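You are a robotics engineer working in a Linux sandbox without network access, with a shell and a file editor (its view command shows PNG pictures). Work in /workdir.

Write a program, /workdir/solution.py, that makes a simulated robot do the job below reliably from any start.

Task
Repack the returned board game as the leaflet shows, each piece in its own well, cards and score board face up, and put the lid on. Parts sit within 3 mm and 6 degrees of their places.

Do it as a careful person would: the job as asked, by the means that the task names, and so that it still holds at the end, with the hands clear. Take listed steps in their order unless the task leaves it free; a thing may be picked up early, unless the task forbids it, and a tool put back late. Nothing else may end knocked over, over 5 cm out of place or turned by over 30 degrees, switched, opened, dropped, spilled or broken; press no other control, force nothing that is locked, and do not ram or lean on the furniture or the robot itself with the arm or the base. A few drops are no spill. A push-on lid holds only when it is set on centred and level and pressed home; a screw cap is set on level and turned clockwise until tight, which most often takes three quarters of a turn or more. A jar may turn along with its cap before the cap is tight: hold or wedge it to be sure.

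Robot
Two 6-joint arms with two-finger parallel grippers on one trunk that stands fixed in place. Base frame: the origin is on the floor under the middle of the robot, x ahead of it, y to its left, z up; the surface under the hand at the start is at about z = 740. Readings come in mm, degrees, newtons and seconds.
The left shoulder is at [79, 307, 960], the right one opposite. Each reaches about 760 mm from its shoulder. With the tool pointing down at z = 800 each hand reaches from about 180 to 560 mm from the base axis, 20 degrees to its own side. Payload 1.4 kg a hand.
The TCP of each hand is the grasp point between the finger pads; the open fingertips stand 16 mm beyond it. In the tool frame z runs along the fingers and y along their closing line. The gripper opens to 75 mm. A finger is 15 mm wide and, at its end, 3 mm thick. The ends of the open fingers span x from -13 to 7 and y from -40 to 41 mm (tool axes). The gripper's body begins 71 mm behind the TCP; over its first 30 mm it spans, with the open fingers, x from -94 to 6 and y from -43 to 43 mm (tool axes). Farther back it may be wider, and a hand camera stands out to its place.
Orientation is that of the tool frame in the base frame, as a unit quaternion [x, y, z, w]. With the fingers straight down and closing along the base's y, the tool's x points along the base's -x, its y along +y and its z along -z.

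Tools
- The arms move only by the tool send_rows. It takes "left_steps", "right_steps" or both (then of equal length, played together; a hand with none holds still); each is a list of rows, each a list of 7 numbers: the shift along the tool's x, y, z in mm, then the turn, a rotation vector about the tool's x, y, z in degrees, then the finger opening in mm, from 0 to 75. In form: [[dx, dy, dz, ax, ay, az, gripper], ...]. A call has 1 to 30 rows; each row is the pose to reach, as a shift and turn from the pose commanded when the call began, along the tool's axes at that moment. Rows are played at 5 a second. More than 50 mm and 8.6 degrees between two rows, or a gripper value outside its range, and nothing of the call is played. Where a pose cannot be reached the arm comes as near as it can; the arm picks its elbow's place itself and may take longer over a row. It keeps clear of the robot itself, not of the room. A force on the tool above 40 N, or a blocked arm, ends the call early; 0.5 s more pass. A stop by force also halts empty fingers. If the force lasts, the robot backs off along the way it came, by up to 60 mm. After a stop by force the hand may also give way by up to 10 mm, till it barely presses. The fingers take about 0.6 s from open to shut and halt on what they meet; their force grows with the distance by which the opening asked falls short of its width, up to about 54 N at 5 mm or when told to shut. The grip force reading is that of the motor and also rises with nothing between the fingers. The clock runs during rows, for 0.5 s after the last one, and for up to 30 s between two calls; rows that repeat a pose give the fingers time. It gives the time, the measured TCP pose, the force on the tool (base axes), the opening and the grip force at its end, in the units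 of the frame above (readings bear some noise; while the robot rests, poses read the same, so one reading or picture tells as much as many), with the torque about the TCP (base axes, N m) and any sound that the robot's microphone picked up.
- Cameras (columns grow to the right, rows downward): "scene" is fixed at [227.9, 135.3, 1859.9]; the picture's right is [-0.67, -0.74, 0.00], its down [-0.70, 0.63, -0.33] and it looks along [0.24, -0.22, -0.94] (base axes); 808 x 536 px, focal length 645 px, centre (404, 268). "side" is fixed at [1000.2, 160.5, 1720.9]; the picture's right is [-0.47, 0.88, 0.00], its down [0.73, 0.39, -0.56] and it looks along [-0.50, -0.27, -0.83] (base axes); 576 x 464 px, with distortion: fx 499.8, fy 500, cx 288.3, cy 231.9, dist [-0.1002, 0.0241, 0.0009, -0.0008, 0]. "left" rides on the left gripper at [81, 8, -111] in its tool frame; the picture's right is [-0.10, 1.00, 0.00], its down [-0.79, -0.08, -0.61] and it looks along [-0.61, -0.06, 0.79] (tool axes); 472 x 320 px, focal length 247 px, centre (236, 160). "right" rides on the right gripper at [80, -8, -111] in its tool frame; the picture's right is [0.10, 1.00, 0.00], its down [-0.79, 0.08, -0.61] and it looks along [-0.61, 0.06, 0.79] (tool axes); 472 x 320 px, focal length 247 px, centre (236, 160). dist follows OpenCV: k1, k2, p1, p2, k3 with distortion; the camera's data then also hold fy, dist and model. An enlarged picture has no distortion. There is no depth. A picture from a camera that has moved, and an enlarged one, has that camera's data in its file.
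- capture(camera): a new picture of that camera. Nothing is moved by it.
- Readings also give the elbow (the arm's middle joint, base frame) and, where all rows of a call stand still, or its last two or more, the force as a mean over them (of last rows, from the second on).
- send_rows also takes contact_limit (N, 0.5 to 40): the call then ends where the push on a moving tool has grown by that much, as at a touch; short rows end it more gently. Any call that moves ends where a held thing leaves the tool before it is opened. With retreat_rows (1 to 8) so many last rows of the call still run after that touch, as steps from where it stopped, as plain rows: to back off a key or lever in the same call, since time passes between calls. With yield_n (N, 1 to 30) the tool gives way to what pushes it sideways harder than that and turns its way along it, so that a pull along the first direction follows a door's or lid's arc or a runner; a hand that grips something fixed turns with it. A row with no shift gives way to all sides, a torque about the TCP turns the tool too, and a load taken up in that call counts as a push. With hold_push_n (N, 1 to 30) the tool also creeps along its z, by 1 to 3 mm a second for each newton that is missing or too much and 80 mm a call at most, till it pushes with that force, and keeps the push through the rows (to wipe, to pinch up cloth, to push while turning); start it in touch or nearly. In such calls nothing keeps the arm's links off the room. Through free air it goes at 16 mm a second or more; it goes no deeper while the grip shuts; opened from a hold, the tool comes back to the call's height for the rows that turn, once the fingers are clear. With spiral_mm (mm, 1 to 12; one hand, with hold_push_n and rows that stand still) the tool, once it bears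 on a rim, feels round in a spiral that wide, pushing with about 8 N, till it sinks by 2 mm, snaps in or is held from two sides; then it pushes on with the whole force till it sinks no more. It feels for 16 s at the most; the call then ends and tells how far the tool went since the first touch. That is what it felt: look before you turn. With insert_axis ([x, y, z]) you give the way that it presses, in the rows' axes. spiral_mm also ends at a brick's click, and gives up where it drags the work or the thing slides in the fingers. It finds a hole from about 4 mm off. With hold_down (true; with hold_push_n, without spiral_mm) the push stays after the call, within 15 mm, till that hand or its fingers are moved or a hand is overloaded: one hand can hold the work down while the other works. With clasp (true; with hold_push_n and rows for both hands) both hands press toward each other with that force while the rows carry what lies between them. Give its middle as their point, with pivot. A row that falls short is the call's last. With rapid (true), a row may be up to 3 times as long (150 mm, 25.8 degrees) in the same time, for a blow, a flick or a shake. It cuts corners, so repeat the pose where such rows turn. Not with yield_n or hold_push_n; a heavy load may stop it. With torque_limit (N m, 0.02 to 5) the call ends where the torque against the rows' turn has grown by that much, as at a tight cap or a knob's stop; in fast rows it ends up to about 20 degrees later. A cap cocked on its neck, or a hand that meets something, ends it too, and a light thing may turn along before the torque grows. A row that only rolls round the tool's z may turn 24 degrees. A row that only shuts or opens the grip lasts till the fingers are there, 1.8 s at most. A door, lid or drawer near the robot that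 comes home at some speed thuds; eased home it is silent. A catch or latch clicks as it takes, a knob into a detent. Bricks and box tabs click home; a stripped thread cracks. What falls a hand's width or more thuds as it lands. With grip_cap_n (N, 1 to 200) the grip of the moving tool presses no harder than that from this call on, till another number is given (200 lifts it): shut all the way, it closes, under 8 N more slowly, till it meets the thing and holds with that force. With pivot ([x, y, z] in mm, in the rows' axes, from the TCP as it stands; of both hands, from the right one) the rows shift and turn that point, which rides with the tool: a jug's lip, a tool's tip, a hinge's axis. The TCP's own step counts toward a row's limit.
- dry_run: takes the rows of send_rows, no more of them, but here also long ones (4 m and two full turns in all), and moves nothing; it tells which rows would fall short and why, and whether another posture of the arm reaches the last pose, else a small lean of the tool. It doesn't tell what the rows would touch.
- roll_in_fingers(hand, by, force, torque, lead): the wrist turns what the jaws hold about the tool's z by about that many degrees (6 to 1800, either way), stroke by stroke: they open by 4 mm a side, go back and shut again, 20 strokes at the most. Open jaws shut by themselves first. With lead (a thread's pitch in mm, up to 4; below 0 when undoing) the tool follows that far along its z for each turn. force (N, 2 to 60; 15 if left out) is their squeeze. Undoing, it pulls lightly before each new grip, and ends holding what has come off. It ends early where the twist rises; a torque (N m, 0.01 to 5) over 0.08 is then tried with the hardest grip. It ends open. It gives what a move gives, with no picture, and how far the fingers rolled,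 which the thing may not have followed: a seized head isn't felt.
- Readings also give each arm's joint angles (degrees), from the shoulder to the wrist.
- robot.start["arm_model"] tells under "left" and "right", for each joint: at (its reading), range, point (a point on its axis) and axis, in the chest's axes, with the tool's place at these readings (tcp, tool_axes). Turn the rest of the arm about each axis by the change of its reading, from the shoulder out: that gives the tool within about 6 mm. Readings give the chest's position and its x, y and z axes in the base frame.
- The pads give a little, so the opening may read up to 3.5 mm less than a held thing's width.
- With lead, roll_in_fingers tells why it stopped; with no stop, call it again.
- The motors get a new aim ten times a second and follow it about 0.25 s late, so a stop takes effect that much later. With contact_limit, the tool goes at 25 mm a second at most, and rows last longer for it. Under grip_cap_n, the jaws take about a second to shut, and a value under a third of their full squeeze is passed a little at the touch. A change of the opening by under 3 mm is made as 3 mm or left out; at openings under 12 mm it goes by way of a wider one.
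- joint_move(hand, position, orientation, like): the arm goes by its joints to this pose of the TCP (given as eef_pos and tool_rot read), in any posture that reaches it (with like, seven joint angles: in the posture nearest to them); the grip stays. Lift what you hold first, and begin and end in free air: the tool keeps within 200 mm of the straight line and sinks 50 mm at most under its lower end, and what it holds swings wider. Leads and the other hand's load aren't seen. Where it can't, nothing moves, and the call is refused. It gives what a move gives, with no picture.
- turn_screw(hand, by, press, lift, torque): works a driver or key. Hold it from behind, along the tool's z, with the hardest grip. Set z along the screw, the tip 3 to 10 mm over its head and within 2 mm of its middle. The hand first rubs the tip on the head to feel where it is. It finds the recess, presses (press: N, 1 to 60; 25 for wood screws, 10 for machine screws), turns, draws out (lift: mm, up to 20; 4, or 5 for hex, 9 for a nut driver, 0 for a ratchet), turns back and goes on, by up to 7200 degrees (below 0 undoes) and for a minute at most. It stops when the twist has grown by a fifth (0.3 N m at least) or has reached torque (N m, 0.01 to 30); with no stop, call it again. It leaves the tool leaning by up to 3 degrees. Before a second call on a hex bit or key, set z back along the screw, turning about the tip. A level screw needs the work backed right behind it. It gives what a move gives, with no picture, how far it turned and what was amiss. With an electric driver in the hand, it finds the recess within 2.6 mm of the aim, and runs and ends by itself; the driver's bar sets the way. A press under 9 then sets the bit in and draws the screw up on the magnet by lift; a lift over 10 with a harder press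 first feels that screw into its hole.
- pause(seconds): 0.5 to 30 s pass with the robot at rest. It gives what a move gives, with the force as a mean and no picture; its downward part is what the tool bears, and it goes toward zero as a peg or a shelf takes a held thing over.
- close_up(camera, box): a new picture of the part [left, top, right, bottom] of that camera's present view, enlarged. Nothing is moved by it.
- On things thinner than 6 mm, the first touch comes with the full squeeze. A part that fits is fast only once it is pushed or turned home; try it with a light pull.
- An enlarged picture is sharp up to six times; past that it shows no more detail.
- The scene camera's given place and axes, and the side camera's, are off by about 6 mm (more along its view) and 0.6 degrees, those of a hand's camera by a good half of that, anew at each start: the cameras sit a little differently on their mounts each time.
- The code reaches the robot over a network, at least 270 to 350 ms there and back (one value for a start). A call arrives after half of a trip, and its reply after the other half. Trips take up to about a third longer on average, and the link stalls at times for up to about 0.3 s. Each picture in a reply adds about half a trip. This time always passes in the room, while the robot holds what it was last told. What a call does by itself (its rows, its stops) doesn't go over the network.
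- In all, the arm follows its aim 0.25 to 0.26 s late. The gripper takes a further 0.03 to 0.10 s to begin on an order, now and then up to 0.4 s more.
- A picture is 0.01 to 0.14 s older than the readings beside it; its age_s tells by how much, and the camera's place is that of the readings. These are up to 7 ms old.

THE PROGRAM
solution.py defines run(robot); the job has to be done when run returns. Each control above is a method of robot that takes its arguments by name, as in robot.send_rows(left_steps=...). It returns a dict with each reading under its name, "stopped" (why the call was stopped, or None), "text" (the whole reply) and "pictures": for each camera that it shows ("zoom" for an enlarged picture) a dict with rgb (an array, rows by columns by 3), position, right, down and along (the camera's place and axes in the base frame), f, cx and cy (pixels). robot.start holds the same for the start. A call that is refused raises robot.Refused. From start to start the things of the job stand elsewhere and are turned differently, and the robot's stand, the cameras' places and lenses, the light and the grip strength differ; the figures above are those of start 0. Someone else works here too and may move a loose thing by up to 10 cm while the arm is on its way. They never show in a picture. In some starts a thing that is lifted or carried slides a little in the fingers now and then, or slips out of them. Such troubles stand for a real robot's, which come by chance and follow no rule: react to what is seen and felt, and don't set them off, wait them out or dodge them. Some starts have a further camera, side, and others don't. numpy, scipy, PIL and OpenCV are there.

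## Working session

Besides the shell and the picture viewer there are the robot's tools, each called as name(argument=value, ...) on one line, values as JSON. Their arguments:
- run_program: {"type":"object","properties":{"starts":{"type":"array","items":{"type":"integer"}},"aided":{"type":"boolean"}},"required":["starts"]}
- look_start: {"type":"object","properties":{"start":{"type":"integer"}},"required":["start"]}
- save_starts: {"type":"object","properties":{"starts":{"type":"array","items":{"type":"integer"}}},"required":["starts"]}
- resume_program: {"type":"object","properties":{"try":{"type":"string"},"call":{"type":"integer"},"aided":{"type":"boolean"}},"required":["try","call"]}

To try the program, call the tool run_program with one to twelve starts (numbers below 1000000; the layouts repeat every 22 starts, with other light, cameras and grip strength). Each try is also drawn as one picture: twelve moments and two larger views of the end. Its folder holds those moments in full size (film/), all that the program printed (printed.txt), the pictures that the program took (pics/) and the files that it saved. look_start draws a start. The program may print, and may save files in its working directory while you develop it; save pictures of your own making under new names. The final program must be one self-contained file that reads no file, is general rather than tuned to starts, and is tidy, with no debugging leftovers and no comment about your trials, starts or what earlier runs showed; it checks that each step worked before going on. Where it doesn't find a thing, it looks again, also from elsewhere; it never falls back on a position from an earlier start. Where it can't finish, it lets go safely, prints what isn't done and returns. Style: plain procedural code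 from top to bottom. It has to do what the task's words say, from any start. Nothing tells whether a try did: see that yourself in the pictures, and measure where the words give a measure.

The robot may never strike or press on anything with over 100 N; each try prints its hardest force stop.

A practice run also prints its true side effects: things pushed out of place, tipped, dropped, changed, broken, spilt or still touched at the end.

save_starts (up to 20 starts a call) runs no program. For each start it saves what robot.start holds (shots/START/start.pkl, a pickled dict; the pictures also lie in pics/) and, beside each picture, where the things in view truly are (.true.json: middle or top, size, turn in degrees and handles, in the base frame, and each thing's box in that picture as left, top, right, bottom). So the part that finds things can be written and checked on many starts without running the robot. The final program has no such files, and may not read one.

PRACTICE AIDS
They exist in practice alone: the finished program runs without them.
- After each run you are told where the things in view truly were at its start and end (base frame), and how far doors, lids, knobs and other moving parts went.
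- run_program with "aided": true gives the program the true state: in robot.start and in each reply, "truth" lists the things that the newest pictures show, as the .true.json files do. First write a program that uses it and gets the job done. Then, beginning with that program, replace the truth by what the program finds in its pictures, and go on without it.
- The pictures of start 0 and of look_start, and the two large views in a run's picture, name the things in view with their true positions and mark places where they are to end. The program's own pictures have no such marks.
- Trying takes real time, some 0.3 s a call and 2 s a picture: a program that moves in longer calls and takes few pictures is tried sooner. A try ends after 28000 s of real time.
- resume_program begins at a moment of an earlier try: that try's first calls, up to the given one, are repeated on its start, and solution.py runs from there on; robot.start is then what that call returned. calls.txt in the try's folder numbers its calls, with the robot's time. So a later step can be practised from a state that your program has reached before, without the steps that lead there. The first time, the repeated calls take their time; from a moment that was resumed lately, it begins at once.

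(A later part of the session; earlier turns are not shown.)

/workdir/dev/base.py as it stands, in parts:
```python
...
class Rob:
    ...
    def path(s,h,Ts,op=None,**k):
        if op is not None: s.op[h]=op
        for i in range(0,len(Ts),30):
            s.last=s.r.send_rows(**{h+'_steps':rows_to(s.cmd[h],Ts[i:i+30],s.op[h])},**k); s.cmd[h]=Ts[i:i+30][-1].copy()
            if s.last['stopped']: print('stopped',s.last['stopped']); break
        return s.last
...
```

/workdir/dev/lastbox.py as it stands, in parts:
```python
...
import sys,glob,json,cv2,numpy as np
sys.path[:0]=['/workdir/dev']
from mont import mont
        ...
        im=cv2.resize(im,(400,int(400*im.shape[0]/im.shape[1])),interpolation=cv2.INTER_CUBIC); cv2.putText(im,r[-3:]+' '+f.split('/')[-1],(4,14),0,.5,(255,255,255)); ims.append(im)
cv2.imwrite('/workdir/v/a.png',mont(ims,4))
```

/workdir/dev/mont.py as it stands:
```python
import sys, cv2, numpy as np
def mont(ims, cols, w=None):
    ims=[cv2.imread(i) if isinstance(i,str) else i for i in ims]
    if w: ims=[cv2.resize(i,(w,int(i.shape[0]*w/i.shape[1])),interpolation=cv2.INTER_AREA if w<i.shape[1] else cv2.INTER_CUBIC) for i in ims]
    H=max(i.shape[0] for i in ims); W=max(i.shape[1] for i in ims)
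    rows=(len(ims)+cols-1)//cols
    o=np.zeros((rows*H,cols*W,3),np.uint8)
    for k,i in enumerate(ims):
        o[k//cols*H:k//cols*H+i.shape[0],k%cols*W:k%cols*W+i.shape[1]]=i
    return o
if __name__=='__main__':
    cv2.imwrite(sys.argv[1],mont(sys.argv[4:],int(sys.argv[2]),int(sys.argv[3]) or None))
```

```bash
cd /workdir && cat > dev/meas.py <<'E'
import numpy as np
R={287:"b 319 -2 -90;p 275 84;p 275 53;p 275 22;p 275 -9;d 269 -48 0;d 268 -84 -90;t 301 -64 0;u 352 -79;c 350 62 90;c 350 -16 90;s 350 -2 -90;l 319 -1 -89",
288:"b 314 -1 -88;p 268 84;p 269 53;p 270 21;p 272 -9;d 266 -48 92;d 266 -84 -177;t 299 -63 2;u 348 -78;c 343 65 -88;c 346 -13 92;s 345 0 -88;l 314 0 -88",
289:"b 311 -5 -93;p 271 83;p 270 52;p 268 21;p 267 -10;d 257 -84 -3;d 259 -48 -4;t 291 -66 177;u 338 -84;c 346 58 87;c 342 -20 87;s 341 -7 -93;l 312 -5 -93",
290:"b 313 3 -90;p 270 89;p 269 58;p 269 27;p 269 -4;d 263 -79 -90;d 262 -43 90;t 295 -59 180;u 344 -76;c 345 67 -90;s 344 3 -90;l 314 3 -90",
291:"b 324 7 -91;p 280 94;p 280 63;p 280 31;p 280 1;d 274 -38 89;d 273 -73 -91;t 306 -55 179;u 354 -70;c 355 71 -90;c 355 -7 89;s 354 7 -91;l 325 6 -91",
292:"b 316 -48 91;p 359 -132;p 359 -100;p 358 -70;p 358 -39;d 363 36 -179;d 364 0 -179;t 331 15 -178;u 282 30;c 284 -112 91;c 283 -33 -90;s 284 -49 90;l 316 -48 91",
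293:"b 321 -46 -90;p 277 40;p 277 -23;p 278 -54;d 271 -93 91;t 304 -108 0;u 352 -123;c 352 18 -90;c 352 -60 -90;s 352 -47 -90;l 321 -46 -90",
294:"b 325 -2 -91;p 284 84;p 282 53;p 282 22;p 281 -8;d 274 -46 -1;d 273 -83 89;t 307 -64 179;u 355 -79;c 357 61 89;c 356 -16 89;s 357 -2 -91;l 326 -2 -91",
295:"b 317 -1 -91;p 275 54;p 274 24;p 274 -7;d 265 -46 89;d 265 -81 -91;t 298 -63 -1;u 347 -80;c 350 62 -91;c 348 -15 -91;s 348 -2 -91;l 318 -1 -92",
296:"b 321 -4 90;p 363 -89;p 364 -58;p 363 -26;p 364 5;d 371 43 1;d 371 79 90;t 339 59 0;u 289 76;c 289 -67 -91;c 289 12 90;s 289 -5 89;l 322 -4 90"}
W=dict(p=[(-85,-43),(-54,-43),(-23,-43),(8,-43)],d=[(46,-50),(82,-50)],t=[(62,-17)],u=[(78,32)],c=[(-64,32),(14,32)],s=[(0,32)],l=[(0,0)])
for k,v in R.items():
    it=[x.split() for x in v.split(';')]; bx,by,ba=map(float,it[0][1:]); a=np.radians(ba); M=np.array([[np.cos(a),np.sin(a)],[-np.sin(a),np.cos(a)]])
    d=[min(np.linalg.norm(M@(np.array(x[1:3],float)-(bx,by))-w) for w in W[x[0]]) for x in it[1:]]
    an=[abs((float(x[3])-ba+45)%90-45) for x in it[1:] if len(x)>3]
    print(k,'max offset %.1f mm, max turn %.0f deg'%(max(d),max(an)))
E
python dev/meas.py; python - <<'E'
import sys,glob,cv2
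sys.path[:0]=['/workdir/dev']
from mont import mont
ims=[]
for r in ('290','293','295'):
    for f in sorted(glob.glob('/workdir/runs/104_start%s/film/*.png'%r))[7:12]:
        im=cv2.imread(f); h,w=im.shape[:2]; im=im[int(h*.15):int(h*.9),int(w*.22):int(w*.82)]
        im=cv2.resize(im,(390,int(390*im.shape[0]/im.shape[1])),interpolation=cv2.INTER_CUBIC); cv2.putText(im,r+' '+f.split('/')[-1],(4,14),0,.5,(255,255,255)); ims.append(im)
cv2.imwrite('/workdir/v/a.png',mont(ims,5))
E
md5sum solution.py runs/104_start296/solution.py
```

```text
287 max offset 1.4 mm, max turn 1 deg
288 max offset 1.6 mm, max turn 1 deg
289 max offset 2.0 mm, max turn 1 deg
290 max offset 1.4 mm, max turn 0 deg
291 max offset 2.8 mm, max turn 1 deg
292 max offset 1.9 mm, max turn 1 deg
293 max offset 1.4 mm, max turn 1 deg
294 max offset 1.7 mm, max turn 0 deg
295 max offset 1.3 mm, max turn 1 deg
296 max offset 2.0 mm, max turn 1 deg
e7188b49cf7bad147473710b62b9fbcc  solution.py
e7188b49cf7bad147473710b62b9fbcc  runs/104_start296/solution.py
```

View /workdir/v/a.png

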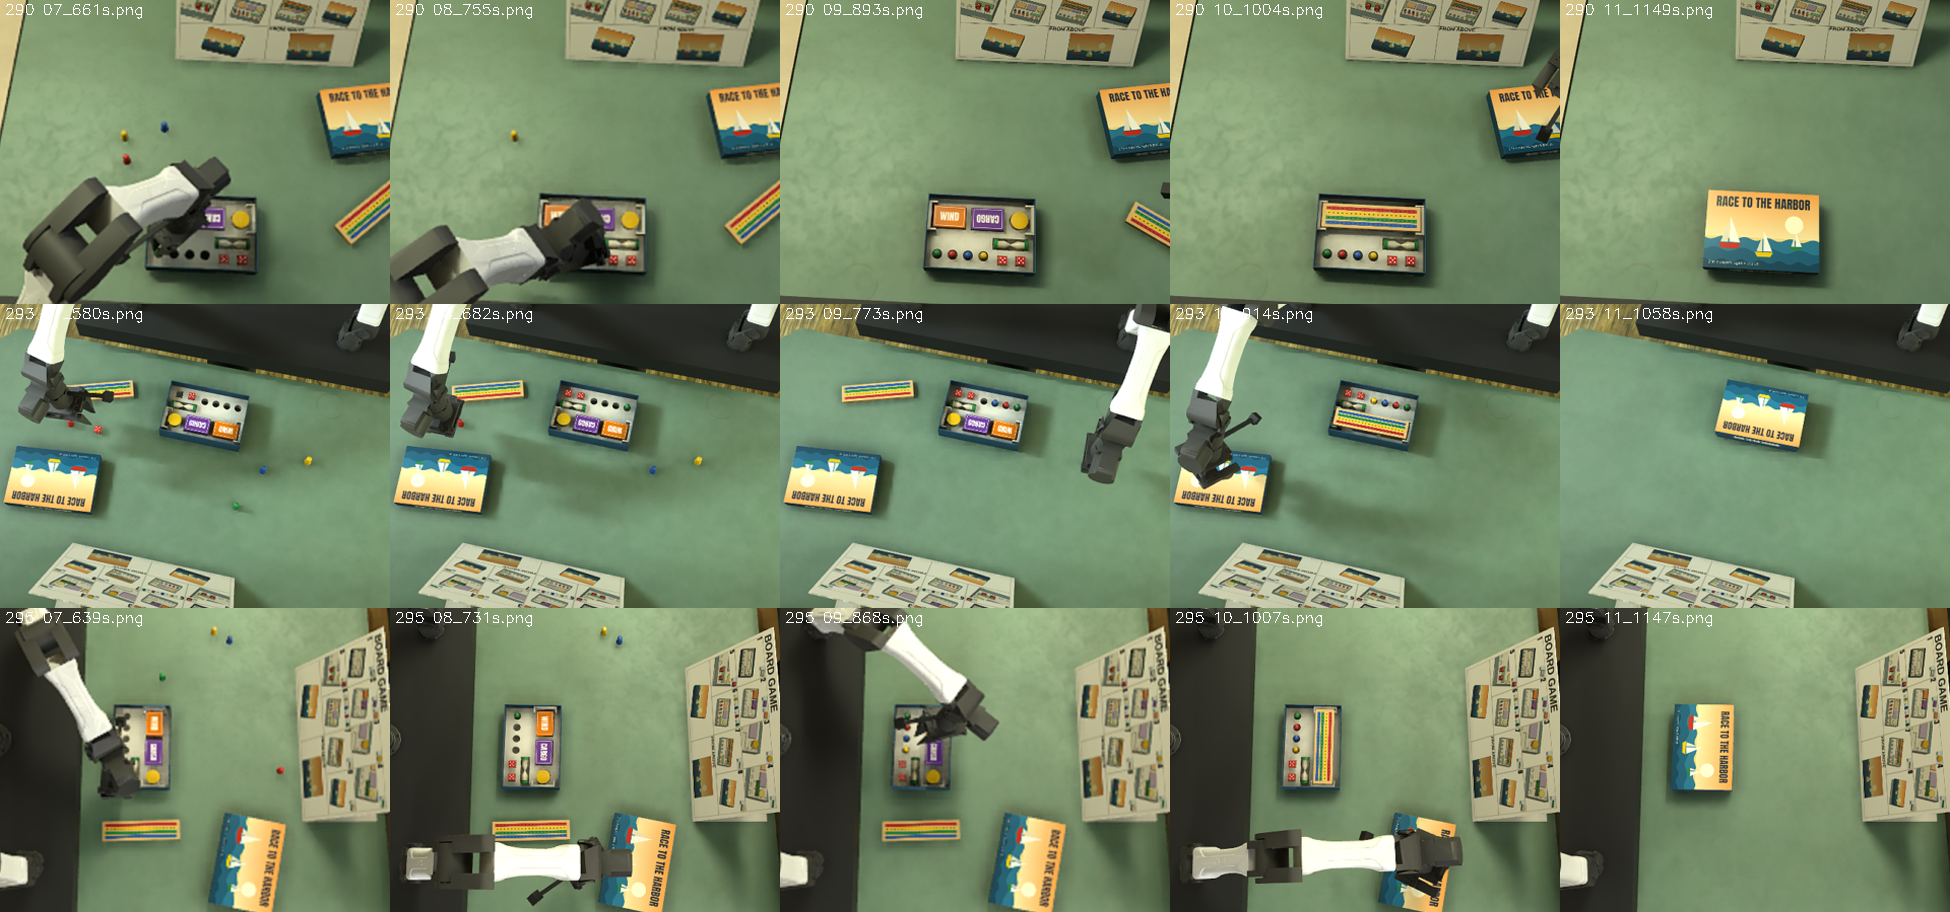

